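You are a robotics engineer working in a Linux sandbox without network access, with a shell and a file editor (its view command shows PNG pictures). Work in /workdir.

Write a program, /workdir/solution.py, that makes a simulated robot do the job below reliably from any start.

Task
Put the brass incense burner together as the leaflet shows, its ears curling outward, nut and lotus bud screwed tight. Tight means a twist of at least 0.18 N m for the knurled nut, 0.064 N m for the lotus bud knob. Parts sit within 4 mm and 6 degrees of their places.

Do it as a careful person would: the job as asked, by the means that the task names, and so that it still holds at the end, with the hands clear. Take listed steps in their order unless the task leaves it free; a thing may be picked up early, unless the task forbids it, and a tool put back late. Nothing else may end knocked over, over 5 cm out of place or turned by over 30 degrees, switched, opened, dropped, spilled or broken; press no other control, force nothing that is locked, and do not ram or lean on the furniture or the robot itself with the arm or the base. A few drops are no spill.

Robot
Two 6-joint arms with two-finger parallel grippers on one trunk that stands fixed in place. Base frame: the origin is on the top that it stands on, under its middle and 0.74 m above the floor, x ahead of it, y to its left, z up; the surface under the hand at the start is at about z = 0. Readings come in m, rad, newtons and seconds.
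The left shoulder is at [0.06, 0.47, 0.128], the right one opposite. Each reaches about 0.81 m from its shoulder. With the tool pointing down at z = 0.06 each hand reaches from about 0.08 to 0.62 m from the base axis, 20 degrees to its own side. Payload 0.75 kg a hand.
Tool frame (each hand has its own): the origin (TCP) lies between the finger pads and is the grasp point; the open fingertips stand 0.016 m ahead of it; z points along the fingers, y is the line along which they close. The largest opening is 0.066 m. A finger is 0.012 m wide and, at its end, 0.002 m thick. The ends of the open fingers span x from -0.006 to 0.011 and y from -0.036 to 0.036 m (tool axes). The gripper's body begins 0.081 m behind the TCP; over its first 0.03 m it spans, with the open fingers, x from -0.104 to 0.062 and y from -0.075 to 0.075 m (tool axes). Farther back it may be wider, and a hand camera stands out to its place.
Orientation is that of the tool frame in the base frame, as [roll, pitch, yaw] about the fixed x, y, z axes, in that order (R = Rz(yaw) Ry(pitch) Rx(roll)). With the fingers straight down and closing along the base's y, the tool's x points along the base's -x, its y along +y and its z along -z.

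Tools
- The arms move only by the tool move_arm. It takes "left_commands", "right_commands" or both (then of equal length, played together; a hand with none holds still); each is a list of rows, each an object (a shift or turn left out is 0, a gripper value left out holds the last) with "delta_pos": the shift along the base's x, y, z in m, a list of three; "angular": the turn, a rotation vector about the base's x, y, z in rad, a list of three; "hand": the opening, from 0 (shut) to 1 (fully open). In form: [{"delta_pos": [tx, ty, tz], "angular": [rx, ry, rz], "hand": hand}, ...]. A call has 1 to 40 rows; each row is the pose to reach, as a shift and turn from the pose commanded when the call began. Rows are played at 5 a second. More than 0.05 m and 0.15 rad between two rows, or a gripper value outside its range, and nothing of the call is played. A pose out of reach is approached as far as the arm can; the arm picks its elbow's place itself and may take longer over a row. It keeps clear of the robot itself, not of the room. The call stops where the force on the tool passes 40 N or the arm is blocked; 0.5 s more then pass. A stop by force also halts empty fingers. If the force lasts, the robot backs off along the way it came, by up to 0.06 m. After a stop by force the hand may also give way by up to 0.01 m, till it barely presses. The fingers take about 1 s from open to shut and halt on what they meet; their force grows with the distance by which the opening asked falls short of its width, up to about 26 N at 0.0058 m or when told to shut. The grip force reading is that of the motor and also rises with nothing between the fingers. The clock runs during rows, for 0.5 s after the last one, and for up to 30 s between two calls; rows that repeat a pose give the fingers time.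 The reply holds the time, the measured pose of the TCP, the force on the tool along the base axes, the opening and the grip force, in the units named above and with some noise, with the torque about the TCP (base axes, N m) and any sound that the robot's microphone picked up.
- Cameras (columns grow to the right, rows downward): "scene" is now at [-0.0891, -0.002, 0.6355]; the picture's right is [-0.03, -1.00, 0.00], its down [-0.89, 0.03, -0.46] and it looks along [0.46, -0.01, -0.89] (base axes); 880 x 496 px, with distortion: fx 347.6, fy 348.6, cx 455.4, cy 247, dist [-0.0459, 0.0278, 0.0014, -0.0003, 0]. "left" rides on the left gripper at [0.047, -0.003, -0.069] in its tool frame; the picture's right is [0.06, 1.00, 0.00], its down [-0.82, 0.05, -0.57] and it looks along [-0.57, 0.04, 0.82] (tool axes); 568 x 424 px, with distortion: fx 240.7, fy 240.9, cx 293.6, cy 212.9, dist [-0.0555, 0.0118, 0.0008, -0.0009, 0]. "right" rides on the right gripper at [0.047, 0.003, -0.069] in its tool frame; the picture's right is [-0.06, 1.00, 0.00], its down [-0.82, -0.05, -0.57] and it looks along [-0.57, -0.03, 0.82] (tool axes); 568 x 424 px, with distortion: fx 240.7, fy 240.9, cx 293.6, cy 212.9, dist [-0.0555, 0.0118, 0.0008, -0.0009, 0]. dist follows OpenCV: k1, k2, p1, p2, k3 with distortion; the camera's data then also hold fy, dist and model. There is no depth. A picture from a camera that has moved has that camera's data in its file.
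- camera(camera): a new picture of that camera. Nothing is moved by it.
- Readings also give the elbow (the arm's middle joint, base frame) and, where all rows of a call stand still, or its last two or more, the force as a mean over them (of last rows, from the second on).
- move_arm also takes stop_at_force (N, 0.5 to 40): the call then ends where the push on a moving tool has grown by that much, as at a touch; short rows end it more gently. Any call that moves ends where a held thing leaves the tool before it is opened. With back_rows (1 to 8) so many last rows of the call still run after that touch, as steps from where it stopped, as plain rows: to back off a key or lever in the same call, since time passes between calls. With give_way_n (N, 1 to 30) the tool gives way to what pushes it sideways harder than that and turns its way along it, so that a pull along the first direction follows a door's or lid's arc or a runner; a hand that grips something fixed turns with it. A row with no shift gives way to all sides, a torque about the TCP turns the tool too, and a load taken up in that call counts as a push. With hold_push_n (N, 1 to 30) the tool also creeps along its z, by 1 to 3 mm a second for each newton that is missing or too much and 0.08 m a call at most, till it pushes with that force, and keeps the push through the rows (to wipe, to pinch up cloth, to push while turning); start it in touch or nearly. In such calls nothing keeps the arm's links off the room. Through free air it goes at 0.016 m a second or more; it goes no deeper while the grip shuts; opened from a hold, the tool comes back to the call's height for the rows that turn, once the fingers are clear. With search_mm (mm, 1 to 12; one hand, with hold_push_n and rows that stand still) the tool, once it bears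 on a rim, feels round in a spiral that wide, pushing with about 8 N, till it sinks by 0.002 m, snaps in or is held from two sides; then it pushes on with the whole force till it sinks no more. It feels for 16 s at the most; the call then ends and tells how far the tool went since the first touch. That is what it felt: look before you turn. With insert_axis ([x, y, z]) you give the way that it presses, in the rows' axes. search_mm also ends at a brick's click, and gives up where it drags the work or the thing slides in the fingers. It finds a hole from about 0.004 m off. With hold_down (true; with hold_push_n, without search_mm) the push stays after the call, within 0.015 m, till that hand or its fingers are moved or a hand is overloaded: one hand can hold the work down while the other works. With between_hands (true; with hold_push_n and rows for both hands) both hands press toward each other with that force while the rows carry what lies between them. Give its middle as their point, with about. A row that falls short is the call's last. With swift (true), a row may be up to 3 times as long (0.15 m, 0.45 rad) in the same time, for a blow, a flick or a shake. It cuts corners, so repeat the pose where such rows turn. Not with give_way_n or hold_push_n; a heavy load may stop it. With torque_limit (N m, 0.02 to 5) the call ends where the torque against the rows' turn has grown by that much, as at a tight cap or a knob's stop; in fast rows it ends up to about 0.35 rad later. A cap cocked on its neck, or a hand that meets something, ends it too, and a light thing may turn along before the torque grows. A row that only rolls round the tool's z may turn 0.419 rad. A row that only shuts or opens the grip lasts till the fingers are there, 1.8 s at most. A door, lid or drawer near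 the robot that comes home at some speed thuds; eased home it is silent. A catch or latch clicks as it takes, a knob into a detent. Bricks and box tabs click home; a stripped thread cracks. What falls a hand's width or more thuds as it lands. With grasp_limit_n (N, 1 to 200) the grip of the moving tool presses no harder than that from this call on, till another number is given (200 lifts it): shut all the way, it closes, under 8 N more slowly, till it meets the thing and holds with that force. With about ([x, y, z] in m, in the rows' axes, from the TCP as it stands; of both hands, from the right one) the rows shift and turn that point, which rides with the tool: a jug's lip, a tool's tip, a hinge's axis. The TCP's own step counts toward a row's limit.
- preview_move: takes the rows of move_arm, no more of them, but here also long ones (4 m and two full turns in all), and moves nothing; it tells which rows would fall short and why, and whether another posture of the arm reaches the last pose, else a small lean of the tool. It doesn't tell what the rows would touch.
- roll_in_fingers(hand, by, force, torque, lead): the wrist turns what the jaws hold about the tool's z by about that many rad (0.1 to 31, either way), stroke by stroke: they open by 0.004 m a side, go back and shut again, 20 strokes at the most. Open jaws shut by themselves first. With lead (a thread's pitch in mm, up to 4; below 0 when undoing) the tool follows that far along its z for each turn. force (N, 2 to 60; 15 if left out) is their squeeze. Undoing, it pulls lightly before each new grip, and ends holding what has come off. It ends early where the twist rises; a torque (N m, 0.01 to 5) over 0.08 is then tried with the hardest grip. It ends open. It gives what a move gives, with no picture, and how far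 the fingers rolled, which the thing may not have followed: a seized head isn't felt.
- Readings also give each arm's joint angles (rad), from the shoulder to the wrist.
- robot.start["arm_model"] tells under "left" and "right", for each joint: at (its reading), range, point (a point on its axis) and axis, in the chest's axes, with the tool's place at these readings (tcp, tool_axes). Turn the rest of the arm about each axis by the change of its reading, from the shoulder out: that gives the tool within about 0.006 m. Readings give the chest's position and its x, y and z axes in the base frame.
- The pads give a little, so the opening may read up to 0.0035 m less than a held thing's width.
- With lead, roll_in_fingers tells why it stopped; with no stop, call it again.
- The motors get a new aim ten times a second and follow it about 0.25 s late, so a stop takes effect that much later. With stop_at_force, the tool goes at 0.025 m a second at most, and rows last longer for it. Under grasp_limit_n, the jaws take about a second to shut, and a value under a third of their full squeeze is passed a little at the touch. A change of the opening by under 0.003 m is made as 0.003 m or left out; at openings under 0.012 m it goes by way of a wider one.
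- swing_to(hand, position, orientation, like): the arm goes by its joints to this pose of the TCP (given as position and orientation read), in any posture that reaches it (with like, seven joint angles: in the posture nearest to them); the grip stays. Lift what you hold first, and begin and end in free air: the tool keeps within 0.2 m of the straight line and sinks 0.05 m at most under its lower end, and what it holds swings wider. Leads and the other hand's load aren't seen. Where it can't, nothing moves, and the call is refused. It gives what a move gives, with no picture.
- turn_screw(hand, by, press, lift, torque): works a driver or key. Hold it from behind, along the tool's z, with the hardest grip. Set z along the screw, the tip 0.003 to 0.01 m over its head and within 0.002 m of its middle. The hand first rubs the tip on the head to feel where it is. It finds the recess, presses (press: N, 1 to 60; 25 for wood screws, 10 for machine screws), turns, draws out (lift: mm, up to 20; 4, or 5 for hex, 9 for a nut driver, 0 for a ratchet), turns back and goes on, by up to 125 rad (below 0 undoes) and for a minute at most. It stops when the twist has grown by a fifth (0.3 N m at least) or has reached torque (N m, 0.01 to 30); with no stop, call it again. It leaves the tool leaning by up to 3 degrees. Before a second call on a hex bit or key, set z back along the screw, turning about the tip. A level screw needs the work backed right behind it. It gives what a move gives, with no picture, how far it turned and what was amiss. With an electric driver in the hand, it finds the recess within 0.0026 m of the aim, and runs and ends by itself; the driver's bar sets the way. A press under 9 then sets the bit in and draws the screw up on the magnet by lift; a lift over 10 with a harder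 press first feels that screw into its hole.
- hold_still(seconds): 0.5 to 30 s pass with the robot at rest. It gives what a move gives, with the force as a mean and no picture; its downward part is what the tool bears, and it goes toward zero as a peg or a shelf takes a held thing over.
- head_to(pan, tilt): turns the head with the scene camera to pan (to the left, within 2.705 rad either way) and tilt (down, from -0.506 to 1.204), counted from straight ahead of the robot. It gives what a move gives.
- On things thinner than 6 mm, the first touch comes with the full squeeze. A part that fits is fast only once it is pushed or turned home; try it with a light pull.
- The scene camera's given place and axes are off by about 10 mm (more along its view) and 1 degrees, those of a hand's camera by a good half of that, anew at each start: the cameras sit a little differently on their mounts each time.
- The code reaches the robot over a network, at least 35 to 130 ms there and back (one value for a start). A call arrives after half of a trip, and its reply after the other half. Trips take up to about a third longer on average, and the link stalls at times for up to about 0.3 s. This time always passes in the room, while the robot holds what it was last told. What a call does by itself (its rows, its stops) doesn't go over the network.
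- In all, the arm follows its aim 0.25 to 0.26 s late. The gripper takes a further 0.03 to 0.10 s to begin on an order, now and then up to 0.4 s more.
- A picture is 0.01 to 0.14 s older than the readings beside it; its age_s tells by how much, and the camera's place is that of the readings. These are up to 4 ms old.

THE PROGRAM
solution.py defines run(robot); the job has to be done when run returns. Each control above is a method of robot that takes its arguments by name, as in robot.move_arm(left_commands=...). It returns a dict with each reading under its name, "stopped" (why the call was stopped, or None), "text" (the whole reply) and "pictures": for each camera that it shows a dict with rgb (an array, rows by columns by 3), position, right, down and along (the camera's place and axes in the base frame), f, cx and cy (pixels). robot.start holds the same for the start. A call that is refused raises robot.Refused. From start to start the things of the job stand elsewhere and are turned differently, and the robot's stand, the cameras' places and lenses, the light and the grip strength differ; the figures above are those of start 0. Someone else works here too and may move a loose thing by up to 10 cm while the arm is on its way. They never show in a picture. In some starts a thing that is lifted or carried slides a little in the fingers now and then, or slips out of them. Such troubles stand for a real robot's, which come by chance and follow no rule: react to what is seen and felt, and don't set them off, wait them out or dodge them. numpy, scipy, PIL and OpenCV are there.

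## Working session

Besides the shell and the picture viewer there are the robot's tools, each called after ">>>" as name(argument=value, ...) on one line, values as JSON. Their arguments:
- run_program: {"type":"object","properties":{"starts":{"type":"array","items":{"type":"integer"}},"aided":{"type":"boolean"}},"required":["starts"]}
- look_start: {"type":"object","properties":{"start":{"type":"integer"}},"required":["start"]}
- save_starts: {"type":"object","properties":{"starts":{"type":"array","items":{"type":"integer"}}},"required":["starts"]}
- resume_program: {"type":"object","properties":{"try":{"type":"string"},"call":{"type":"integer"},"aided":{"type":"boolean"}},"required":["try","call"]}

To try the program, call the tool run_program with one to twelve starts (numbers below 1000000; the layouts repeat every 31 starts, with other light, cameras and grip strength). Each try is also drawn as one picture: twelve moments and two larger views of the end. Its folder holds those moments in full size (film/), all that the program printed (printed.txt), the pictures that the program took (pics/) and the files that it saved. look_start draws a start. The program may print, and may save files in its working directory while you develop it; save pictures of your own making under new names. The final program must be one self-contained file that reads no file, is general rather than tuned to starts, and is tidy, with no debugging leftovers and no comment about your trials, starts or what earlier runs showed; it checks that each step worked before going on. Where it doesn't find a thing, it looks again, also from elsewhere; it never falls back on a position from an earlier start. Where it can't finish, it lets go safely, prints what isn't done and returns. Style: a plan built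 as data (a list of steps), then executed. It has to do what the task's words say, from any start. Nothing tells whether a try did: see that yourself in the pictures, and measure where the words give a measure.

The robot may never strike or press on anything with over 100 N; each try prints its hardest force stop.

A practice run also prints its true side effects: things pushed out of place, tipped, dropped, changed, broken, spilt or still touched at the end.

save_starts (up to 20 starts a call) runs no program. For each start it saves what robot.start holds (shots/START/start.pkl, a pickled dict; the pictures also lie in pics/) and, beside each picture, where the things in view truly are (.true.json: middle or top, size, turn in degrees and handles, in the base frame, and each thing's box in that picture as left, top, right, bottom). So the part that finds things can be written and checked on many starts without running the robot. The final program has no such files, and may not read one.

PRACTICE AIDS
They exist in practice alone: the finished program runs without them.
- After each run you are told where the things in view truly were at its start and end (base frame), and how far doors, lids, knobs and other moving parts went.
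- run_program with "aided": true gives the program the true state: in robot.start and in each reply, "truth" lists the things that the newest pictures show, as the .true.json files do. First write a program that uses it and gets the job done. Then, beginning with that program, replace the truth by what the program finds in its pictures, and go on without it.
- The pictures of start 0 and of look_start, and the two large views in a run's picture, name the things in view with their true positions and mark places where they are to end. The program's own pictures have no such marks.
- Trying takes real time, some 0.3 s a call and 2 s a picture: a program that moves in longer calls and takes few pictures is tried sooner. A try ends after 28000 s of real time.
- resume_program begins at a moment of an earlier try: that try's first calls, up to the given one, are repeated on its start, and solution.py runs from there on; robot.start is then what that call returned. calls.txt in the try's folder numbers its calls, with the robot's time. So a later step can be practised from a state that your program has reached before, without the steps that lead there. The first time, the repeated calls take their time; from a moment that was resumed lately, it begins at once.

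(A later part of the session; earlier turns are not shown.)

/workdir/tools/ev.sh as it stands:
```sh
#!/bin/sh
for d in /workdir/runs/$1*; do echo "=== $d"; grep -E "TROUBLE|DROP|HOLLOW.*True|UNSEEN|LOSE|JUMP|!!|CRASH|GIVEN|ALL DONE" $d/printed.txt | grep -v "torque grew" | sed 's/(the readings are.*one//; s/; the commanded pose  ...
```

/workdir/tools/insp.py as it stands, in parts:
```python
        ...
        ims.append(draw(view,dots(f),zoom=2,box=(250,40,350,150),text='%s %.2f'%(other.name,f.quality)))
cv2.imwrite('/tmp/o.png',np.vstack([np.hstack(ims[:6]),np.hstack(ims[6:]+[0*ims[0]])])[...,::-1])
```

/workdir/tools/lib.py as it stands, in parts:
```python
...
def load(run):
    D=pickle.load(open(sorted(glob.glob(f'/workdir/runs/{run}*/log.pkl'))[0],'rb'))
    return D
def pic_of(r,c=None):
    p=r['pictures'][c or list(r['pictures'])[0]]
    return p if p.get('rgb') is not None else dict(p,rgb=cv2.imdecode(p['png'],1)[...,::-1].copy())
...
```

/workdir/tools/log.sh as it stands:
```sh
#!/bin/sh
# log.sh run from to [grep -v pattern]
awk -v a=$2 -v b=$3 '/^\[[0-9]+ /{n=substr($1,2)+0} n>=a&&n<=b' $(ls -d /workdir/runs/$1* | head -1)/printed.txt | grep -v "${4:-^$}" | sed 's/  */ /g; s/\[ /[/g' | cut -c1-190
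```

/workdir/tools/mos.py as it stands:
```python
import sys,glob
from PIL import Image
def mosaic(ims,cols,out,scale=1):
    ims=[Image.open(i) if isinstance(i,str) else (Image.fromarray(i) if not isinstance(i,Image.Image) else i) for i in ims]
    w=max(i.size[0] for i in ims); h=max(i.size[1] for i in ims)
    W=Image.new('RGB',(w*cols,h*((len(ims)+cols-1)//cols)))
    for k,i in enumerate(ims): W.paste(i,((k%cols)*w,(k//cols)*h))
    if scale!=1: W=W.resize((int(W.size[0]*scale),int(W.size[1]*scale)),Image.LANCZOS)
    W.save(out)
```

>>> run_program(starts=[110,111,112,113,114,115,116,117,118,119,120,137], aided=true)

```text
start 110: the program ran to its end; ended at 1068 s after 728 calls; force stops 0; side effects: none; picture: runs/031_start110/film.png
truly, at the start (base frame, m): burner foot middle [0.321, 0.061, 0.04], turned -138.0 degrees; burner stem middle [0.101, -0.073, 0.018], turned -123.0 degrees; burner bowl middle [0.126, 0.269, 0.028], turned -29.0 degrees; burner ear middle [0.335, 0.384, 0.05], turned -90.0 degrees; burner ear middle [0.335, 0.462, 0.05], turned 90.0 degrees; burner neck middle [0.371, -0.141, 0.014], turned -38.0 degrees; copper ash cup middle [0.207, -0.192, 0.018], turned 60.0 degrees; burner lid middle [0.393, 0.231, 0.037], turned -130.0 degrees; knurled nut middle [0.292, -0.382, 0.013], turned 152.0 degrees; lotus bud knob middle [0.098, 0.066, 0.013], turned -54.0 degrees; leaflet middle [0.626, -0.008, 0.133], turned -93.0 degrees; ear stand middle [0.335, 0.423, 0.014], turned -90.0 degrees
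truly, at the end (base frame, m): burner foot middle [0.313, 0.072, 0.04], turned -138.0 degrees; burner bowl middle [0.313, 0.072, 0.088], turned 23.0 degrees; burner ear middle [0.335, 0.151, 0.019], turned -9.0 degrees; burner ear middle [0.235, 0.04, 0.122], turned -157.0 degrees; burner neck middle [0.314, 0.072, 0.123], turned -42.0 degrees; burner lid middle [0.315, 0.072, 0.156], turned 179.0 degrees; lotus bud knob middle [0.315, 0.072, 0.203], turned -105.0 degrees; ear stand middle [0.339, 0.421, 0.014], turned -89.0 degrees
                                                                                                                                                                                                                                                                                                                                                                                                                                                                                          
[718 1054s] BACK OUT

start 111: the program ran to its end; ended at 1160 s after 754 calls; force stops 0; side effects: none; picture: runs/031_start111/film.png
truly, at the start (base frame, m): burner foot middle [0.25, 0.107, 0.04], turned -56.0 degrees; burner stem middle [0.206, -0.069, 0.018], turned -27.0 degrees; burner bowl middle [-0.005, 0.196, 0.028], turned -105.0 degrees; burner ear middle [0.298, 0.438, 0.05], turned -84.0 degrees; burner ear middle [0.291, 0.516, 0.05], turned 96.0 degrees; burner neck middle [0.358, -0.209, 0.014], turned -28.0 degrees; copper ash cup middle [0.186, -0.286, 0.018], turned -19.0 degrees; burner lid middle [0.406, 0.255, 0.037], turned 115.0 degrees; knurled nut middle [0.094, -0.019, 0.013], turned -54.0 degrees; lotus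 bud knob middle [0.298, 0.265, 0.013], turned -171.0 degrees; ear stand middle [0.294, 0.477, 0.014], turned -84.0 degrees
truly, at the end (base frame, m): burner foot middle [0.233, 0.109, 0.04], turned -71.0 degrees; burner bowl middle [0.233, 0.109, 0.088], turned -149.0 degrees; burner ear middle [0.305, 0.152, 0.122], turned 31.0 degrees; burner ear middle [0.161, 0.066, 0.122], turned -149.0 degrees; burner neck middle [0.233, 0.11, 0.123], turned 71.0 degrees; burner lid middle [0.234, 0.109, 0.156], turned 95.0 degrees; lotus bud knob middle [0.234, 0.109, 0.203], turned -106.0 degrees; ear stand middle [0.295, 0.479, 0.014], turned -79.0 degrees; leaflet middle [0.593, 0.155, 0.133], turned -84.0 degrees
                                                                                                                                                                                                                                                                                                                                                                                                                                                                                          
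[745 1148s] BACK OUT

start 112: the program ran to its end; ended at 952 s after 631 calls; force stops 0; side effects: none; picture: runs/031_start112/film.png
truly, at the start (base frame, m): burner foot middle [0.272, 0.042, 0.04], turned -91.0 degrees; burner stem middle [0.102, 0.091, 0.018], turned -57.0 degrees; burner bowl middle [0.414, 0.224, 0.028], turned -148.0 degrees; burner ear middle [0.167, 0.334, 0.05], turned -111.0 degrees; burner ear middle [0.196, 0.407, 0.05], turned 69.0 degrees; burner neck middle [0.432, -0.184, 0.014], turned 167.0 degrees; copper ash cup middle [0.086, -0.261, 0.018], turned -175.0 degrees; burner lid middle [0.35, 0.412, 0.037], turned 12.0 degrees; knurled nut middle [0.242, -0.073, 0.013], turned -31.0 degrees; lotus bud knob middle [0.195, 0.152, 0.013], turned -100.0 degrees; ear stand middle [0.182, 0.371, 0.014], turned -111.0 degrees; leaflet middle [0.652, 0.057, 0.133], turned -87.0 degrees
truly, at the end (base frame, m): burner foot middle [0.272, 0.042, 0.04], turned -92.0 degrees; burner bowl middle [0.271, 0.041, 0.088], turned -159.0 degrees; burner ear middle [0.35, 0.071, 0.122], turned 21.0 degrees; burner ear middle [0.193, 0.012, 0.122], turned -159.0 degrees; burner neck middle [0.272, 0.042, 0.123], turned -149.0 degrees; burner lid middle [0.272, 0.044, 0.156], turned -70.0 degrees; lotus bud knob middle [0.272, 0.044, 0.203], turned -122.0 degrees; ear stand middle [0.181, 0.371, 0.014], turned -110.0 degrees
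                                                                                                                                                                                                                                                                                                                                                                                                                                                                                           
[622 939s] BACK OUT

start 113: the program ran to its end; ended at 681 s after 460 calls; force stops 0; side effects: none; picture: runs/031_start113/film.png
truly, at the start (base frame, m): burner foot middle [0.145, 0.008, 0.04], turned 172.0 degrees; burner stem middle [0.285, -0.056, 0.018], turned -154.0 degrees; burner bowl middle [0.006, 0.208, 0.028], turned 26.0 degrees; burner ear middle [0.295, 0.32, 0.05], turned -112.0 degrees; burner ear middle [0.325, 0.392, 0.05], turned 68.0 degrees; burner neck middle [0.205, -0.198, 0.014], turned -109.0 degrees; copper ash cup middle [0.36, -0.373, 0.018], turned 57.0 degrees; burner lid middle [0.311, 0.119, 0.037], turned -75.0 degrees; knurled nut middle [0.336, -0.173, 0.013], turned -155.0 degrees; lotus bud knob middle [0.324, 0.026, 0.013], turned 19.0 degrees; leaflet middle [0.542, 0.066, 0.133], turned -107.0 degrees; ear stand middle [0.31, 0.356, 0.014], turned -112.0 degrees
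truly, at the end (base frame, m): burner foot middle [0.167, 0.022, 0.04], turned 170.0 degrees; burner bowl middle [0.168, 0.022, 0.088], turned 62.0 degrees; burner ear middle [0.296, 0.32, 0.05], turned -112.0 degrees; burner ear middle [0.271, 0.397, 0.009], turned -159.0 degrees; burner neck middle [0.205, -0.198, 0.014], turned -109.0 degrees; copper ash cup middle [0.36, -0.373, 0.018], turned 57.0 degrees; burner lid middle [0.311, 0.119, 0.037], turned -75.0 degrees; knurled nut middle [0.167, 0.022, 0.083], turned 72.0 degrees; lotus bud knob middle [0.199, 0.223, 0.013], turned -135.0 degrees; ear stand middle [0.311, 0.356, 0.014], turned -112.0 degrees
                                                                                                                                                                                                                                                                                                                                                                                                                                                                                           
[451 666s] BACK OUT

start 114: the program ran to its end; ended at 1202 s after 789 calls; force stops 1, the hardest at 40 N; side effects: none; picture: runs/031_start114/film.png
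truly, at the start (base frame, m): burner foot middle [0.147, 0.104, 0.04], turned -72.0 degrees; burner stem middle [0.165, -0.137, 0.018], turned -155.0 degrees; burner bowl middle [0.316, -0.073, 0.028], turned -14.0 degrees; burner ear middle [0.267, -0.325, 0.05], turned 68.0 degrees; burner ear middle [0.236, -0.397, 0.05], turned -112.0 degrees; burner neck middle [0.077, 0.307, 0.014], turned -20.0 degrees; copper ash cup middle [0.226, 0.409, 0.018], turned -105.0 degrees; burner lid middle [-0.003, -0.192, 0.037], turned -31.0 degrees; knurled nut middle [0.416, 0.238, 0.013], turned 27.0 degrees; lotus bud knob middle [0.306, 0.057, 0.013], turned -69.0 degrees; ear stand middle [0.252, -0.361, 0.014], turned 68.0 degrees
truly, at the end (base frame, m): burner foot middle [0.152, 0.079, 0.04], turned -75.0 degrees; burner bowl middle [0.152, 0.08, 0.088], turned 103.0 degrees; burner ear middle [0.133, 0.161, 0.122], turned 103.0 degrees; burner ear middle [0.171, -0.002, 0.122], turned -77.0 degrees; burner neck middle [0.153, 0.079, 0.123], turned 16.0 degrees; burner lid middle [0.153, 0.077, 0.156], turned -173.0 degrees; lotus bud knob middle [0.153, 0.077, 0.203], turned -15.0 degrees; ear stand middle [0.249, -0.36, 0.014], turned 70.0 degrees
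                                                                                                                                                                                                                                                                                                                                                                                                                                                                                          
[780 1189s] BACK OUT

start 115: the program ran to its end; ended at 1048 s after 707 calls; force stops 0; side effects: none; picture: runs/031_start115/film.png
truly, at the start (base frame, m): burner foot middle [0.273, -0.109, 0.04], turned 173.0 degrees; burner stem middle [0.154, -0.122, 0.018], turned 1.0 degrees; burner bowl middle [0.351, 0.142, 0.028], turned -115.0 degrees; burner ear middle [0.218, 0.287, 0.05], turned -95.0 degrees; burner ear middle [0.226, 0.365, 0.05], turned 85.0 degrees; burner neck middle [0.27, -0.418, 0.014], turned -177.0 degrees; copper ash cup middle [0.097, -0.287, 0.018], turned 145.0 degrees; burner lid middle [0.449, -0.25, 0.037], turned 47.0 degrees; knurled nut middle [0.283, -0.257, 0.013], turned 157.0 degrees; lotus bud knob middle [0.178, 0.15, 0.013], turned 21.0 degrees; ear stand middle [0.222, 0.326, 0.014], turned -95.0 degrees; leaflet middle [0.636, -0.057, 0.133], turned -93.0 degrees
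truly, at the end (base frame, m): burner foot middle [0.194, -0.024, 0.04], turned 158.0 degrees; burner bowl middle [0.194, -0.025, 0.088], turned -165.0 degrees; burner ear middle [0.113, -0.046, 0.122], turned -165.0 degrees; burner ear middle [0.275, -0.003, 0.122], turned 15.0 degrees; burner neck middle [0.193, -0.024, 0.123], turned -112.0 degrees; burner lid middle [0.194, -0.023, 0.156], turned 153.0 degrees; lotus bud knob middle [0.194, -0.023, 0.203], turned 172.0 degrees; ear stand middle [0.226, 0.322, 0.014], turned -95.0 degrees
                                                                                                                                                                                                                                                                                                                                                                                                                                                                                          
[698 1034s] BACK OUT

start 116: the program ran to its end; ended at 1111 s after 665 calls; force stops 0; side effects: none; picture: runs/031_start116/film.png
truly, at the start (base frame, m): burner foot middle [0.282, 0.13, 0.04], turned 7.0 degrees; burner stem middle [0.121, 0.246, 0.018], turned 78.0 degrees; burner bowl middle [-0.001, -0.271, 0.028], turned -45.0 degrees; burner ear middle [0.211, -0.317, 0.05], turned 120.0 degrees; burner ear middle [0.249, -0.385, 0.05], turned -60.0 degrees; burner neck middle [-0.002, 0.251, 0.014], turned -73.0 degrees; copper ash cup middle [0.285, 0.442, 0.018], turned 85.0 degrees; burner lid middle [-0.046, -0.111, 0.037], turned -179.0 degrees; knurled nut middle [0.258, 0.28, 0.013], turned -169.0 degrees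; lotus bud knob middle [0.236, -0.062, 0.013], turned 179.0 degrees; ear stand middle [0.23, -0.351, 0.014], turned 120.0 degrees
truly, at the end (base frame, m): burner foot middle [0.192, 0.029, 0.04], turned -1.0 degrees; burner bowl middle [0.192, 0.029, 0.088], turned 140.0 degrees; burner ear middle [0.257, -0.025, 0.122], turned -40.0 degrees; burner ear middle [0.128, 0.083, 0.122], turned 140.0 degrees; burner neck middle [0.193, 0.029, 0.123], turned -48.0 degrees; copper ash cup middle [0.192, 0.029, 0.133], turned 1.0 degrees; burner lid middle [-0.077, -0.085, 0.025], turned 125.0 degrees; lotus bud knob middle [0.374, 0.131, 0.021], turned -84.0 degrees; ear stand middle [0.23, -0.349, 0.014], turned 120.0 degrees
                                                                                                                                                                                                                                                                                                                                                                                                                                                                                          
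[654 1086s] BACK OUT

start 117: the program ran to its end; ended at 1053 s after 690 calls; force stops 1, the hardest at 40 N; side effects: none; picture: runs/031_start117/film.png
truly, at the start (base frame, m): burner foot middle [0.204, 0.022, 0.04], turned -97.0 degrees; burner stem middle [0.381, -0.131, 0.018], turned 28.0 degrees; burner bowl middle [0.414, 0.363, 0.028], turned 39.0 degrees; burner ear middle [0.201, 0.422, 0.05], turned -107.0 degrees; burner ear middle [0.225, 0.497, 0.05], turned 73.0 degrees; burner neck middle [0.112, -0.307, 0.014], turned 142.0 degrees; copper ash cup middle [0.283, -0.277, 0.018], turned -81.0 degrees; burner lid middle [0.252, 0.284, 0.037], turned 80.0 degrees; knurled nut middle [0.24, 0.164, 0.013], turned 116.0 degrees; lotus bud knob middle [0.337, 0.1, 0.013], turned 89.0 degrees; ear stand middle [0.213, 0.459, 0.014], turned -107.0 degrees
truly, at the end (base frame, m): burner foot middle [0.204, 0.022, 0.04], turned -97.0 degrees; burner bowl middle [0.204, 0.022, 0.088], turned 45.0 degrees; burner ear middle [0.144, -0.036, 0.122], turned -135.0 degrees; burner ear middle [0.264, 0.081, 0.122], turned 45.0 degrees; burner neck middle [0.205, 0.022, 0.123], turned 50.0 degrees; burner lid middle [0.206, 0.021, 0.156], turned -81.0 degrees; lotus bud knob middle [0.206, 0.021, 0.203], turned 122.0 degrees; ear stand middle [0.216, 0.458, 0.014], turned -109.0 degrees
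                                                                                                                                                                                                                                                                                                                                                                                                                                                                                          
[680 1039s] BACK OUT

start 118: the program ran to its end; ended at 1105 s after 758 calls; force stops 0; side effects: none; picture: runs/031_start118/film.png
truly, at the start (base frame, m): burner foot middle [0.152, -0.016, 0.04], turned -34.0 degrees; burner stem middle [0.157, -0.28, 0.018], turned -100.0 degrees; burner bowl middle [0.25, 0.181, 0.028], turned 171.0 degrees; burner ear middle [0.181, 0.332, 0.05], turned -122.0 degrees; burner ear middle [0.223, 0.397, 0.05], turned 58.0 degrees; burner neck middle [0.364, -0.19, 0.014], turned 170.0 degrees; copper ash cup middle [0.425, -0.37, 0.018], turned -86.0 degrees; burner lid middle [0.409, 0.162, 0.037], turned 128.0 degrees; knurled nut middle [0.18, -0.173, 0.013], turned -159.0 degrees; lotus bud knob middle [0.31, -0.296, 0.013], turned 30.0 degrees; leaflet middle [0.581, -0.08, 0.133], turned -90.0 degrees; ear stand middle [0.202, 0.364, 0.014], turned -122.0 degrees
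truly, at the end (base frame, m): burner foot middle [0.152, -0.016, 0.04], turned -35.0 degrees; burner bowl middle [0.153, -0.016, 0.088], turned 73.0 degrees; burner ear middle [0.178, 0.064, 0.122], turned 73.0 degrees; burner ear middle [0.128, -0.096, 0.122], turned -107.0 degrees; burner neck middle [0.152, -0.015, 0.123], turned 178.0 degrees; burner lid middle [0.153, -0.014, 0.156], turned -100.0 degrees; lotus bud knob middle [0.153, -0.014, 0.203], turned -12.0 degrees; ear stand middle [0.204, 0.361, 0.014], turned -123.0 degrees
                                                                                                                                                                                                                                                                                                                                                                                                                                                                                          
[748 1092s] BACK OUT

start 119: the program ran to its end; ended at 1238 s after 807 calls; force stops 0; side effects: none; picture: runs/031_start119/film.png
truly, at the start (base frame, m): burner foot middle [0.243, 0.058, 0.04], turned 179.0 degrees; burner stem middle [0.165, 0.214, 0.018], turned 98.0 degrees; burner bowl middle [0.057, -0.153, 0.028], turned 30.0 degrees; burner ear middle [0.236, -0.261, 0.05], turned 96.0 degrees; burner ear middle [0.243, -0.338, 0.05], turned -84.0 degrees; burner neck middle [0.033, 0.165, 0.014], turned 147.0 degrees; copper ash cup middle [0.224, 0.42, 0.018], turned 135.0 degrees; burner lid middle [0.314, -0.124, 0.037], turned -129.0 degrees; knurled nut middle [0.221, 0.287, 0.013], turned -72.0 degrees;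 lotus bud knob middle [0.204, -0.07, 0.013], turned 107.0 degrees; ear stand middle [0.239, -0.299, 0.014], turned 96.0 degrees
truly, at the end (base frame, m): burner foot middle [0.231, 0.062, 0.04], turned 167.0 degrees; burner bowl middle [0.231, 0.062, 0.088], turned -91.0 degrees; burner ear middle [0.233, 0.146, 0.122], turned 89.0 degrees; burner ear middle [0.228, -0.022, 0.122], turned -91.0 degrees; burner neck middle [0.232, 0.062, 0.123], turned 142.0 degrees; burner lid middle [0.233, 0.062, 0.156], turned -79.0 degrees; lotus bud knob middle [0.233, 0.062, 0.203], turned 92.0 degrees; ear stand middle [0.239, -0.3, 0.014], turned 95.0 degrees
                                                                                                                                                                                                                                                                                                                                                                                                                                                                                          
[797 1225s] BACK OUT

start 120: the program ran to its end; ended at 699 s after 478 calls; force stops 0; side effects: none; picture: runs/031_start120/film.png
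truly, at the start (base frame, m): burner foot middle [0.2, -0.065, 0.04], turned -171.0 degrees; burner stem middle [0.186, -0.2, 0.018], turned 176.0 degrees; burner bowl middle [0.124, 0.155, 0.028], turned 67.0 degrees; burner ear middle [0.251, 0.294, 0.05], turned -75.0 degrees; burner ear middle [0.233, 0.37, 0.05], turned 105.0 degrees; burner neck middle [0.416, -0.205, 0.014], turned 129.0 degrees; copper ash cup middle [0.271, -0.245, 0.018], turned 66.0 degrees; burner lid middle [0.363, 0.147, 0.037], turned 22.0 degrees; knurled nut middle [0.273, -0.347, 0.013], turned -32.0 degrees; lotus bud knob middle [0.366, -0.337, 0.013], turned -154.0 degrees; leaflet middle [0.629, 0.025, 0.133], turned -90.0 degrees; ear stand middle [0.242, 0.332, 0.014], turned -75.0 degrees
truly, at the end (base frame, m): burner foot middle [0.203, -0.068, 0.04], turned -174.0 degrees; burner bowl middle [0.203, -0.068, 0.088], turned 132.0 degrees; burner ear middle [0.101, 0.075, 0.019], turned -119.0 degrees; burner ear middle [0.258, -0.131, 0.122], turned -48.0 degrees; burner neck middle [0.416, -0.205, 0.014], turned 129.0 degrees; copper ash cup middle [0.271, -0.245, 0.018], turned 66.0 degrees; burner lid middle [0.363, 0.147, 0.037], turned 22.0 degrees; knurled nut middle [0.203, -0.068, 0.083], turned 172.0 degrees; lotus bud knob middle [0.366, -0.337, 0.013], turned -154.0 degrees; ear stand middle [0.242, 0.332, 0.014], turned -75.0 degrees
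                                                                                                                                                                                                                                                                                                                                                                                                                                                                                           
[469 685s] BACK OUT

start 137: the program ran to its end; ended at 1495 s after 1029 calls; force stops 0; side effects: none; picture: runs/031_start137/film.png
truly, at the start (base frame, m): burner foot middle [0.281, -0.042, 0.04], turned -86.0 degrees; burner stem middle [0.222, -0.199, 0.018], turned -9.0 degrees; burner bowl middle [0.073, 0.171, 0.028], turned -117.0 degrees; burner ear middle [0.258, 0.198, 0.05], turned -80.0 degrees; burner ear middle [0.246, 0.275, 0.05], turned 100.0 degrees; burner neck middle [0.279, -0.347, 0.014], turned -105.0 degrees; copper ash cup middle [0.122, -0.03, 0.018], turned -130.0 degrees; burner lid middle [0.392, 0.203, 0.037], turned -42.0 degrees; knurled nut middle [0.299, -0.195, 0.013], turned 104.0 degrees; lotus bud knob middle [0.279, 0.126, 0.013], turned -74.0 degrees; ear stand middle [0.252, 0.237, 0.014], turned -80.0 degrees; leaflet middle [0.567, -0.135, 0.133], turned -76.0 degrees
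truly, at the end (base frame, m): burner foot middle [0.281, -0.042, 0.04], turned -87.0 degrees; burner bowl middle [0.282, -0.042, 0.088], turned -39.0 degrees; burner ear middle [0.217, 0.012, 0.122], turned 141.0 degrees; burner ear middle [0.346, -0.096, 0.122], turned -39.0 degrees; burner neck middle [0.283, -0.042, 0.123], turned -55.0 degrees; burner lid middle [0.283, -0.04, 0.156], turned -151.0 degrees; lotus bud knob middle [0.283, -0.04, 0.203], turned -58.0 degrees; ear stand middle [0.25, 0.239, 0.014], turned -81.0 degrees; leaflet middle [0.567, -0.135, 0.133], turned -76.0 degrees
                                                                                                                                                                                                                                                                                                                                                                                                                                                                                         
[1020 1481s] BACK OUT
```

```bash
cd /workdir; sh tools/ev.sh 031 22 | grep -v "sabotage\|JUMP stand\|TROUBLE the .* is not where\|'_run_module" | cut -c1-135
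```

```text
=== /workdir/runs/031_start110
[24 52s] JUMP foot [0.321, 0.061, 0.04] [0.313, 0.072, 0.04] tilt 0
[266 423s] DROP loosen first ear 4.0
[316 484s] DROP relay second ear
[327 503s] LOSE second ear set_down
[385 582s] !! move_arm None ['heard: thud, thud']
[392 594s] UNSEEN second ear False
[506 732s] DROP lid
[509 738s] LOSE lid back_out
[718 1054s] ALL DONE
=== /workdir/runs/031_start111
[310 501s] DROP relay first ear
[321 524s] LOSE first ear set_down
[339 560s] JUMP stem [0.25, 0.106, 0.042] [0.233, 0.109, 0.042] tilt 0
[439 709s] DROP loosen second ear 4.0
[745 1148s] ALL DONE
=== /workdir/runs/031_start112
[260 425s] TROUBLE the left arm was stopped: out of reach ['take', 'close_on', 'reach_for', 'settle', 'line', 'follow']
[287 459s] DROP relay first ear
[366 578s] DROP loosen second ear 3.0
[622 939s] ALL DONE
=== /workdir/runs/031_start113
[26 50s] JUMP foot [0.145, 0.008, 0.04] [0.163, 0.021, 0.04] tilt 0
[336 542s] !! move_arm stopped in row 9 (left hand): the held thing left the tool []
[337 543s] TROUBLE the left arm was stopped: stopped in row 9 (left hand): the held thing left the tool ['carry', 'take', 'draw_out', '
[338 544s] LOSE first ear back_out
[354 568s] TROUBLE no way to bring the first ear to its place ['steps', 'perform', 'put_in_socket', 'put_on', 'carry', 'choose']
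[367 584s] TROUBLE no way to bring the first ear to its place ['steps', 'perform', 'put_in_socket', 'put_on', 'carry', 'choose']
[379 596s] TROUBLE no way to bring the first ear to its place ['steps', 'perform', 'put_in_socket', 'put_on', 'carry', 'choose']
[391 608s] TROUBLE no way to bring the first ear to its place ['steps', 'perform', 'put_in_socket', 'put_on', 'carry', 'choose']
[403 619s] TROUBLE no way to bring the first ear to its place ['steps', 'perform', 'put_in_socket', 'put_on', 'carry', 'choose']
[415 631s] TROUBLE no way to bring the first ear to its place ['steps', 'perform', 'put_in_socket', 'put_on', 'carry', 'choose']
[427 642s] TROUBLE no way to bring the first ear to its place ['steps', 'perform', 'put_in_socket', 'put_on', 'carry', 'choose']
[439 654s] TROUBLE no way to bring the first ear to its place ['steps', 'perform', 'put_in_socket', 'put_on', 'carry', 'choose']
[451 666s] TROUBLE no way to bring the first ear to its place ['steps', 'perform', 'put_in_socket', 'put_on', 'carry', 'choose']
[451 666s] GIVEN UP
=== /workdir/runs/031_start114
[25 53s] JUMP foot [0.146, 0.104, 0.04] [0.154, 0.078, 0.04] tilt 0
[26 53s] !! move_arm stopped in row 7 (left hand): the force on the tool passed its limit at 40 N []
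[27 53s] TROUBLE the left arm was stopped: stopped in row 7 (left hand): the force on the tool passed its limit at 40 N ['perform', 'se
[331 527s] DROP loosen first ear 4.0
[354 558s] TROUBLE the first ear has swung round in the fingers ['put_on', 'carry', '<lambda>', 'fit_in']
[444 697s] DROP relay second ear
[457 724s] LOSE second ear set_down
[780 1189s] ALL DONE
=== /workdir/runs/031_start115
[14 32s] JUMP foot [0.273, -0.109, 0.04] [0.306, -0.021, 0.04] tilt 0
[16 32s] LOSE foot see
[37 67s] JUMP foot [0.306, -0.021, 0.04] [0.202, -0.026, 0.04] tilt 0
[293 446s] DROP relay first ear
[304 466s] LOSE first ear set_down
[386 598s] DROP loosen second ear 3.0
[698 1034s] ALL DONE
=== /workdir/runs/031_start116
[26 55s] JUMP foot [0.282, 0.13, 0.04] [0.187, 0.037, 0.04] tilt 0
[46 86s] !! move_arm stopped in row 10 (left hand): the held thing left the tool []
[47 87s] TROUBLE the left arm was stopped: stopped in row 10 (left hand): the held thing left the tool ['<lambda>', 'fit_in', 'travel',
[48 88s] LOSE stem back_out
[327 552s] DROP relay first ear
[338 571s] LOSE first ear set_down
[456 758s] DROP loosen second ear 4.0
[549 899s] JUMP lid [-0.046, -0.111, 0.037] [-0.121, -0.144, 0.037] tilt 0
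[551 899s] LOSE lid see
[578 947s] DROP lid
[584 956s] LOSE lid back_out
[593 982s] LOSE lid see
[606 1011s] TROUBLE no way to bring the lid to its place ['run', 'steps', 'perform', 'put_on', 'carry', 'choose']
[614 1025s] TROUBLE no way to bring the lid to its place ['run', 'steps', 'perform', 'put_on', 'carry', 'choose']
[622 1038s] TROUBLE no way to bring the lid to its place ['run', 'steps', 'perform', 'put_on', 'carry', 'choose']
[630 1050s] TROUBLE no way to bring the lid to its place ['run', 'steps', 'perform', 'put_on', 'carry', 'choose']
=== /workdir/runs/031_start117
[271 445s] DROP relay first ear
[283 469s] LOSE first ear set_down
[376 613s] TROUBLE the left arm was stopped: out of reach ['take', 'close_on', 'reach_for', 'settle', 'line', 'follow']
[402 653s] DROP loosen second ear 2.0
[510 797s] DROP lid
[511 799s] !! move_arm None ['heard: thud']
[513 802s] LOSE lid back_out
[531 822s] !! move_arm stopped in row 2 (left hand): the force on the tool passed its limit at 40 N []
[680 1039s] ALL DONE
=== /workdir/runs/031_start118
[278 416s] DROP relay first ear
[289 436s] LOSE first ear set_down
[363 554s] DROP loosen second ear 2.0
[474 708s] DROP lid
[477 714s] LOSE lid back_out
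[748 1092s] ALL DONE
=== /workdir/runs/031_start119
[16 41s] JUMP stem [0.165, 0.214, 0.018] [0.128, 0.16, 0.018] tilt 0
[18 41s] LOSE stem see
[350 582s] JUMP stem [0.242, 0.058, 0.042] [0.23, 0.062, 0.042] tilt 0
[365 600s] DROP loosen first ear 3.0
[428 684s] DROP relay second ear
[440 710s] LOSE second ear set_down
[604 941s] DROP lid
[610 950s] LOSE lid back_out
[797 1225s] ALL DONE
=== /workdir/runs/031_start120
[116 191s] LOSE nut see
[284 469s] DROP loosen first ear 2.0
[345 541s] DROP relay second ear
[357 560s] LOSE second ear set_down
[373 588s] TROUBLE no way to bring the second ear to its place ['steps', 'perform', 'put_in_socket', 'put_on', 'carry', 'choose']
[385 603s] TROUBLE no way to bring the second ear to its place ['steps', 'perform', 'put_in_socket', 'put_on', 'carry', 'choose']
[397 615s] TROUBLE no way to bring the second ear to its place ['steps', 'perform', 'put_in_socket', 'put_on', 'carry', 'choose']
[409 626s] TROUBLE no way to bring the second ear to its place ['steps', 'perform', 'put_in_socket', 'put_on', 'carry', 'choose']
[421 638s] TROUBLE no way to bring the second ear to its place ['steps', 'perform', 'put_in_socket', 'put_on', 'carry', 'choose']
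[433 650s] TROUBLE no way to bring the second ear to its place ['steps', 'perform', 'put_in_socket', 'put_on', 'carry', 'choose']
[445 661s] TROUBLE no way to bring the second ear to its place ['steps', 'perform', 'put_in_socket', 'put_on', 'carry', 'choose']
[457 673s] TROUBLE no way to bring the second ear to its place ['steps', 'perform', 'put_in_socket', 'put_on', 'carry', 'choose']
[469 685s] TROUBLE no way to bring the second ear to its place ['steps', 'perform', 'put_in_socket', 'put_on', 'carry', 'choose']
[469 685s] GIVEN UP
=== /workdir/runs/031_start137
[330 541s] DROP loosen first ear 2.0
[396 613s] DROP relay second ear
[407 631s] LOSE second ear set_down
[462 716s] TROUBLE the right arm was stopped: out of reach ['<lambda>', 'fit_in', 'travel', 'follow']
[498 761s] TROUBLE the right arm was stopped: out of reach ['<lambda>', 'fit_in', 'travel', 'follow']
[689 984s] TROUBLE the second ear does not go in ['put_on', 'carry', '<lambda>', 'fit_in']
[730 1062s] !! move_arm stopped in row 6 (right hand): the held thing left the tool ['heard: thud']
[731 1062s] TROUBLE the right arm was stopped: stopped in row 6 (right hand): the held thing left the tool ['<lambda>', 'fit_in', 'trav
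[735 1066s] LOSE second ear back_out
[1020 1481s] ALL DONE
```

```bash
cd /workdir; cat src/[a-y]_*.py > solution.py; sh tools/log.sh 031_start113 308 354 "bowl err [^|]*$\|SOCKETS\|fit . bowl" | head -50; echo; sh tools/log.sh 031_start110 327 393 "bowl err [^|]*$\|SOCKETS\|fit . bowl" | head -60
```

```text
[308 506s] twist {'torque_limit': 0.32, 'hold_push_n': 3} False roll -0.130 cmd -0.127 z 97.5 F [1.4 5.4 2.5] Tz 0.08 w 25.0
[311 508s] twist {} True roll -0.484 cmd -0.500 z 96.5 F [1.3 3.5 -1.9] Tz 0.04 w 37.9
[312 508s] fit r nut q 0.33 n 146 s 2 [0.2 -1.3 1.5] [-0.6 0.2 -0. ]
[312 508s] bowl err [0.2 -0.3 0.2] tilt 0 | nut err [1.1 -0.4 -0.9] tilt 0
[313 510s] regrip h 62.5 in hand [0.2 -0.1 33.7] w 25.5 {'nut': (0.083, 73.0), 'bowl': (0.088, 62.0), 'foot': (0.04, 170.0)}
[315 513s] !! move_arm stopped in row 4 (right hand): the torque grew by the amount asked; the commanded pose is now the measured one []
[316 514s] twist {'torque_limit': 0.32, 'hold_push_n': 3} False roll -0.466 cmd -0.463 z 96.3 F [0.6 7. 4.5] Tz 0.32 w 25.5
[319 517s] == mark put_in_socket first ear
[324 523s] TAKE first ear left pitch 15 cost 2.8 final
[327 532s] fit l stand q 0.55 n 161 s 1 [1.1 2.4 -0.6] [0.1 -0.3 0.8]
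[327 532s] fit l first ear q 0.57 n 201 s 2 [-0.8 -1.7 1.9] [1.7 -0.2 1.1]
[327 532s] stand err [1. 0.8 0.1] tilt 0 | first ear err [-0.1 0.2 0.9] tilt 1
[329 533s] fit l first ear q 0.49 n 218 s 1 [-0.1 0.2 0.2] [-1.2 0.2 -0.2]
[329 533s] first ear err [-0. 0.6 0.8] tilt 1
[331 535s] fit l first ear q 0.59 n 223 s 0 [-0. -0.5 0.4] [-0.4 0.1 0.3]
[331 535s] first ear err [-0. 0.5 0.8] tilt 1
[333 536s] fit l first ear q 0.46 n 290 s 2 [0.5 0.8 -0.2] [0.5 -0.6 -0.9]
[333 536s] first ear err [0.2 0.6 0.8] tilt 1
[334 538s] gripped width 7.0 off [-0.7 -0.1 -0.6]
[336 542s] !! move_arm stopped in row 9 (left hand): the held thing left the tool; the commanded pose is now the measured one []
[337 543s] TROUBLE the left arm was stopped: stopped in row 9 (left hand): the held thing left the tool; the commanded pose is now the measured one ['carry', 'take', 'draw_out', 'line', 'fol
[337 543s] BACK OUT
[338 544s] LOSE first ear back_out
[338 544s] TROUBLE the first ear is not where it was ['steps', 'perform', 'back_out', 'lose']
[346 555s] found True first ear err [2.5 0.6 -1.2] tilt 94
[354 568s] inspected first ear err [-0.7 0. -4.5] tilt 94 yaw -162 -159.0
[354 568s] TROUBLE no way to bring the first ear to its place ['steps', 'perform', 'put_in_socket', 'put_on', 'carry', 'choose']
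[354 568s] BACK OUT

[327 503s] LOSE second ear set_down
[327 503s] TROUBLE the second ear is not where it was ['travel', 'empty_hands', 'set_down', 'lose']
[327 503s] BACK OUT
[336 516s] found True second ear err [1.8 1.9 -11.2] tilt 104
[343 524s] inspected second ear err [4.9 5.6 -11.2] tilt 104 yaw -124 -122.0
[343 524s] TAKE second ear left pitch -23 cost 9.8 final
[345 529s] fit l second ear q 0.35 n 111 s 9 [-0.1 -0.8 -3.3] [-0.6 -0.8 0.6]
[345 529s] second ear err [4.8 5.5 -11.3] tilt 104
[347 530s] fit l second ear q 0.42 n 153 s 54 [-3.4 -5.7 -1.3] [-0.9 -1.4 0.2]
[347 530s] second ear err [1.3 0.5 -11.4] tilt 104
[349 531s] fit l second ear q 0.32 n 162 s 13 [0.9 1.2 -3.6] [-0.5 -1.6 -0.1]
[349 531s] second ear err [1.8 1. -11.6] tilt 104
[351 533s] fit l second ear q 0.35 n 265 s 51 [-2.7 -4.8 -1. ] [-1. -0.8 0.4]
[351 533s] second ear err [1.8 1. -11.6] tilt 104
[352 535s] gripped width 7.0 off [0.6 3.5 -0.2]
[354 537s] fit l second ear q 0.33 n 187 s 33 [-3.4 -5.2 5.5] [-5.5 1.2 -0.2]
[354 537s] second ear err [2.4 2.4 -12.1] tilt 104
[354 537s] == mark in second ear
[354 537s] FIT IN second ear
[356 545s] fit l second ear q 0.29 n 188 s 35 [-3.1 -1.1 7.9] [3.1 -3.9 2.4]
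[359 553s] WATCHER [-28.5 -207. 96.7]
[361 553s] fit r second ear q 0.17 n 42 s 13 [-1.3 -1.1 5.3] [2.9 -10.3 -0.5]
[361 553s] bowl err [1.6 0.4 0.2] tilt 0 | second ear err [13.2 2.8 -5.5] tilt 35
[364 556s] fit r second ear q 0.13 n 42 s 11 [-5.9 -2.9 6. ] [-0.1 -2.7 0.4]
[364 556s] bowl err [1.5 0.3 0.2] tilt 0 | second ear err [13.9 3. -5.2] tilt 36
[369 564s] lower from 25.6 to -8.0: at 13.3 side [4.5 1.1] F [2.7 -2.6 12.4]
[375 568s] fit r second ear q 0.18 n 46 s 3 [1.8 -0.3 5.2] [-0.6 -3. -0.4]
[375 568s] bowl err [1.6 0.3 0.2] tilt 0 | second ear err [11.1 1.8 -7.5] tilt 46
[381 578s] lower from 25.6 to -8.0: at 3.7 side [1.5 0.4] F [1.6 -2.4 11.1]
[383 578s] fit r second ear q 0.16 n 94 s 11 [9.2 2.9 1.7] [-1.7 4.1 -1.6]
[383 578s] bowl err [1.7 0.2 0.2] tilt 0 | second ear err [6.2 0.3 -8.7] tilt 60
[385 582s] !! move_arm None ['heard: thud, thud']
[388 585s] fit r second ear q 0.09 n 96 s 12 [0.5 -0.9 -2. ] [0.3 0.3 -0.4]
[388 585s] bowl err [1.7 0.2 0.2] tilt 0 | second ear err [56.4 -46.7 103.1] tilt 104
[392 594s] found False second ear False
[392 594s] UNSEEN second ear False
[392 594s] == mark put_on neck
[393 594s] TAKE neck right pitch 30 cost 1.1 final
```

```bash
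cd /workdir/tools; cat > pics.py <<'E'
# pics.py run:call ... -> /tmp/o.png
from lib import *
ims=[];cache={}
for a in sys.argv[1:]:
    run,c=a.split(':'); c=int(c); D=cache.setdefault(run,None) or load(run); cache[run]=D
    while D['log'][c][0]!='camera': c+=1
    r=D['log'][c][2]; im=pic_of(r)['rgb']; im=(im if 'scene' in r['pictures'] else im[::-1,::-1]).copy()
    im=cv2.resize(im,(500,374)); cv2.putText(im,'%s %d'%(run,c),(5,20),0,.6,(255,255,255),2); ims.append(im)
    print(a,c,[(o['centre'],o['tilt'],o['yaw']) for o in r.get('truth',[]) if o['name'].endswith('ear')])
while len(ims)%3: ims.append(ims[0]*0)
cv2.imwrite('/tmp/o.png',np.vstack([np.hstack(ims[i:i+3]) for i in range(0,len(ims),3)])[...,::-1])
E
OMP_NUM_THREADS=1 python pics.py 031_start113:332 031_start113:353 031_start120:372 031_start110:376 031_start110:381 031_start110:388
```

```text
031_start113:332 333 [([0.295, 0.32, 0.05], 1, -112.0), ([0.325, 0.392, 0.05], 1, 68.0)]
031_start113:353 354 [([0.296, 0.32, 0.05], 1, -112.0), ([0.271, 0.397, 0.009], 94, -159.0)]
031_start120:372 373 [([0.101, 0.075, 0.019], 104, -119.0), ([0.258, -0.131, 0.122], 2, -48.0)]
031_start110:376 382 [([0.387, 0.104, 0.134], 60, -158.0), ([0.235, 0.041, 0.122], 2, -157.0)]
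031_start110:381 382 [([0.387, 0.104, 0.134], 60, -158.0), ([0.235, 0.041, 0.122], 2, -157.0)]
031_start110:388 388 [([0.335, 0.151, 0.019], 104, -9.0), ([0.235, 0.041, 0.122], 2, -157.0)]
```

View /tmp/o.png

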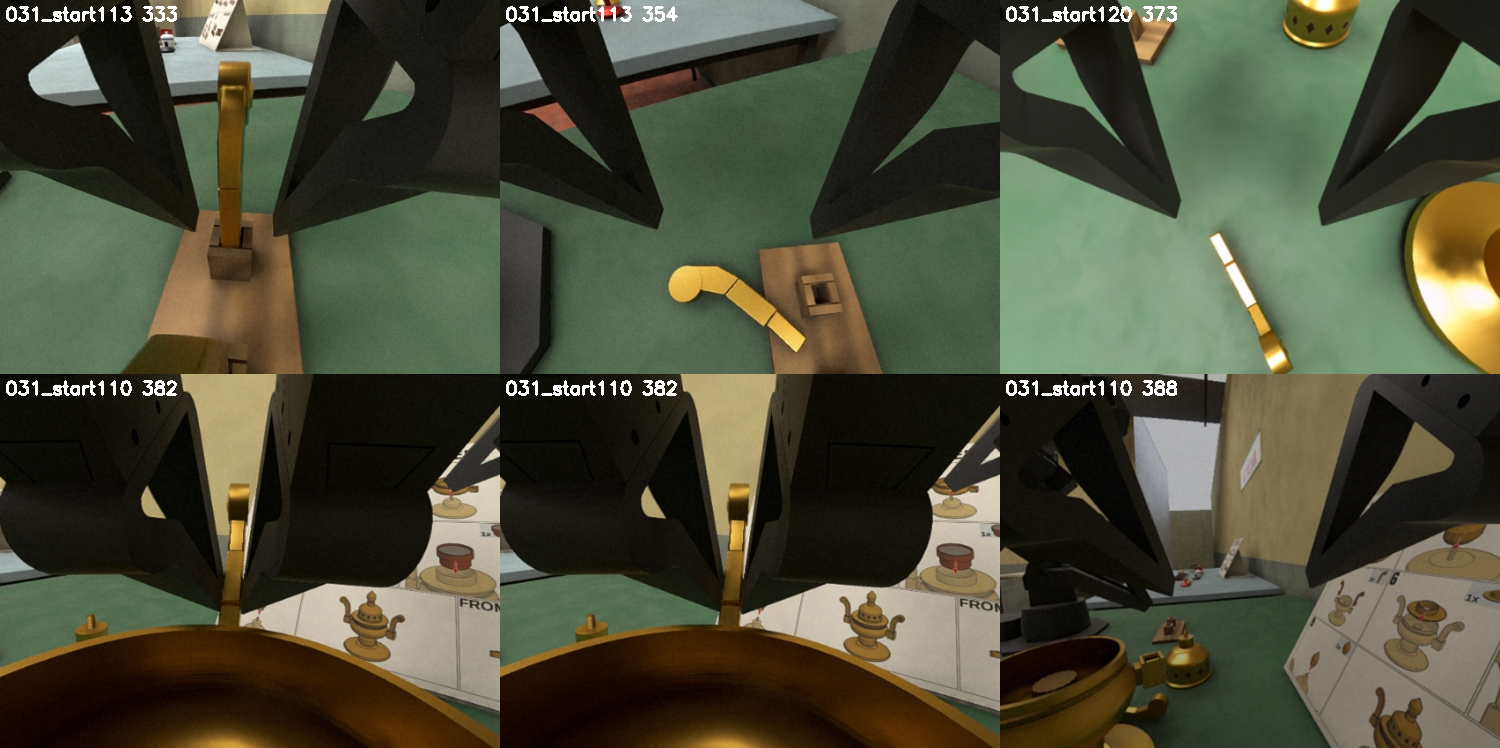

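```bash
cd /workdir; grep -c "UNSEEN" runs/0{26,27,29,31}*/printed.txt | grep -v ":0"; grep -h "UNSEEN" runs/0{24,25,26,27,29,31}*/printed.txt; grep -n "def silhouette" -A32 src/d_vision.py; grep -n "def box" -A8 src/b_shapes.py; sh tools/log.sh 031_start137 440 560 "bowl err [^|]*$\|SOCKETS\|fit . bowl" | head -48
```

```text
runs/031_start110/printed.txt:1
[392 594s] UNSEEN second ear False
117:    def silhouette(self, shape, frame):
118-        """The shape's image as a small mask, and that mask's corner in the picture."""
119-        hulls = [self.pixels(place(frame, hull)) for hull in shape.hulls]
120-        corner = np.floor(np.concatenate(hulls).min(0)).astype(int) - 6
121-        size = np.minimum(np.concatenate(hulls).max(0).astype(int) + 7 - corner, 600)
122-        mask = np.zeros(size[::-1], np.uint8)
123-        for hull in hulls:
124-            cv2.fillConvexPoly(mask, cv2.convexHull(np.round(4 * (hull - corner)).astype(np.int32)), 255, cv2.LINE_AA, 2)
125-        return mask > 200, corner
126-
127-    def covered(self, shape, frame, margin=0):
128-        """The rows and columns of the pixels that the shape covers."""
129-        inside, corner = self.silhouette(shape, frame)
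130-        return tuple(np.clip(pixels_of(grown(inside, margin)) + corner, 0, self.size - 1).T[::-1])
131-
132-    def contrast(self, shape, frame):
133-        """How much more of what is sought lies within the shape's outline than just outside it."""
134-        inside, wider = (self.material[self.covered(shape, frame, margin)] for margin in (0, 6))
135-        return inside.mean() - (wider.sum() - inside.sum()) / (len(wider) - len(inside))
136-
137-    def normals(self, points, tangents):
138-        pixels = self.pixels(points)
139-        along = unit(self.pixels(points + 0.1 * MM * tangents) - pixels)
140-        return pixels, np.c_[along[:, 1], -along[:, 0]]
141-
142-    def nearest_edges(self, pixels, normals, outer, reach):
143-        """For each expected edge point: how far along its normal the edge is found, and how surely."""
144-        steps = np.arange(-reach - 2.5, reach + 2.51, 0.5)
145-        lines = pixels[:, None] + steps[:, None] * normals[:, None]
146-        aside = np.c_[-normals[:, 1], normals[:, 0]][:, None]
147-        left, centre, right = (self.sample(self.image, lines + k * aside) for k in (-1.5, 0, 1.5))
148-        colour, material = (left + centre + right) / 3, self.sample(self.material, lines)
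149-        inner, beyond = material[:, 1:-9], material[:, 9:-1]
87:def box(x0, x1, width, z0, z1, y=0):
88-    return slab([(x0, z0), (x1, z0), (x1, z1), (x0, z1)], width, y)
89-
90-
91-class Shape:
92-    """Solids that move together, each with its pose in the shape's frame."""
93-
94-    def __init__(self, *solids):
95-        self.solids = [s if isinstance(s, tuple) else (s, np.eye(4)) for s in solids]
[441 684s] lower from 12.0 to -16.0: at 1.4 side [-0.4 -1.1] F [-0.9 1.6 20.8]
[446 688s] fit l second ear q 0.45 n 214 s 6 [-0.8 1. 1.5] [-0.6 -1.8 -0.8]
[446 688s] second ear err [4.2 2.1 -0.4] tilt 90
[447 688s] TAKE second ear right pitch 44 cost 19.7 final
[450 703s] fit r second ear q 0.39 n 206 s 13 [-1.4 -1.5 0.7] [2.5 -1.7 0.4]
[450 703s] second ear err [4. 0.7 -0.4] tilt 90
[452 704s] fit r second ear q 0.39 n 241 s 9 [-0.3 0. -0.1] [2.2 -1. 0.5]
[452 704s] second ear err [3.9 0.3 -0.4] tilt 90
[454 705s] fit r second ear q 0.37 n 259 s 1 [-0.1 0.5 0.2] [0.8 -0.4 0.4]
[454 705s] second ear err [3.9 0.3 -0.4] tilt 90
[457 708s] fit r second ear q 0.40 n 319 s 13 [1. -0.7 0.7] [2.2 -2.2 0. ]
[457 708s] second ear err [3.9 -0.3 -0.4] tilt 90
[458 710s] gripped width 12.4 off [1.3 0.5 0.6]
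[460 711s] fit r second ear q 0.42 n 295 s 3 [-0.1 -0.5 1.5] [1.2 -0.5 0.7]
[460 711s] second ear err [3.8 -0.5 0.2] tilt 88
[460 711s] == mark in second ear
[460 711s] FIT IN second ear
[462 716s] TROUBLE the right arm was stopped: out of reach ['<lambda>', 'fit_in', 'travel', 'follow']
[462 716s] BACK OUT
[468 724s] SET DOWN second ear [-14.8 195.4 3.8]
[470 727s] fit r second ear q 0.38 n 295 s 1 [0.2 -0.4 -0.1] [-0.1 -0.3 0.7]
[470 727s] second ear err [3.7 -0.2 1.2] tilt 89
[475 733s] lower from 12.0 to -16.0: at 1.9 side [-0.5 2.1] F [2.9 9.9 8. ]
[480 739s] fit r second ear q 0.38 n 241 s 5 [-0.1 -0.9 1.5] [0.9 -1.7 0.5]
[480 739s] second ear err [3.4 -0.3 -0.4] tilt 90
[485 743s] TAKE second ear right pitch 44 cost 19.7 final
[487 749s] fit r second ear q 0.44 n 182 s 16 [-0.4 0.3 1.1] [2.7 -2.2 -0.1]
[487 749s] second ear err [3. -0.6 -0.4] tilt 90
[489 750s] fit r second ear q 0.37 n 242 s 4 [0.1 0.5 0.3] [1. -1.3 0.4]
[489 750s] second ear err [2.9 -0.7 -0.4] tilt 90
[491 752s] fit r second ear q 0.40 n 259 s 6 [0. 0.6 -0.3] [1.6 -1.4 0.3]
[491 752s] second ear err [2.8 -0.7 -0.4] tilt 90
[493 753s] fit r second ear q 0.41 n 300 s 11 [0.4 -0.1 0.2] [2.2 -1.9 -0.3]
[493 753s] second ear err [2.7 -1.1 -0.4] tilt 90
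[494 755s] gripped width 12.4 off [1.2 1.4 0.1]
[496 757s] fit r second ear q 0.43 n 291 s 2 [-0.8 0. 0.9] [0.8 0.1 0.7]
[496 757s] second ear err [3.2 -1.1 -0.1] tilt 88
[496 757s] == mark in second ear
[496 757s] FIT IN second ear
[498 761s] TROUBLE the right arm was stopped: out of reach ['<lambda>', 'fit_in', 'travel', 'follow']
[498 761s] BACK OUT
[511 795s] == mark in second ear
[511 795s] FIT IN second ear
[514 806s] fit r second ear q 0.39 n 297 s 86 [0.9 1.8 3. ] [-4.2 2.5 -0.1]
[517 815s] WATCHER [195.7 -23.7 97.4]
[519 815s] fit l second ear q 0.34 n 133 s 3 [1.7 -0.8 -1.3] [-0.2 0. -1.9]
[519 815s] bowl err [2.4 -2.3 -0.2] tilt 0 | second ear err [1.5 -1.8 1.7] tilt 2
[525 820s] fit l second ear q 0.44 n 131 s 10 [1.1 -0.8 0. ] [-0.1 -0.9 -3.9]
```

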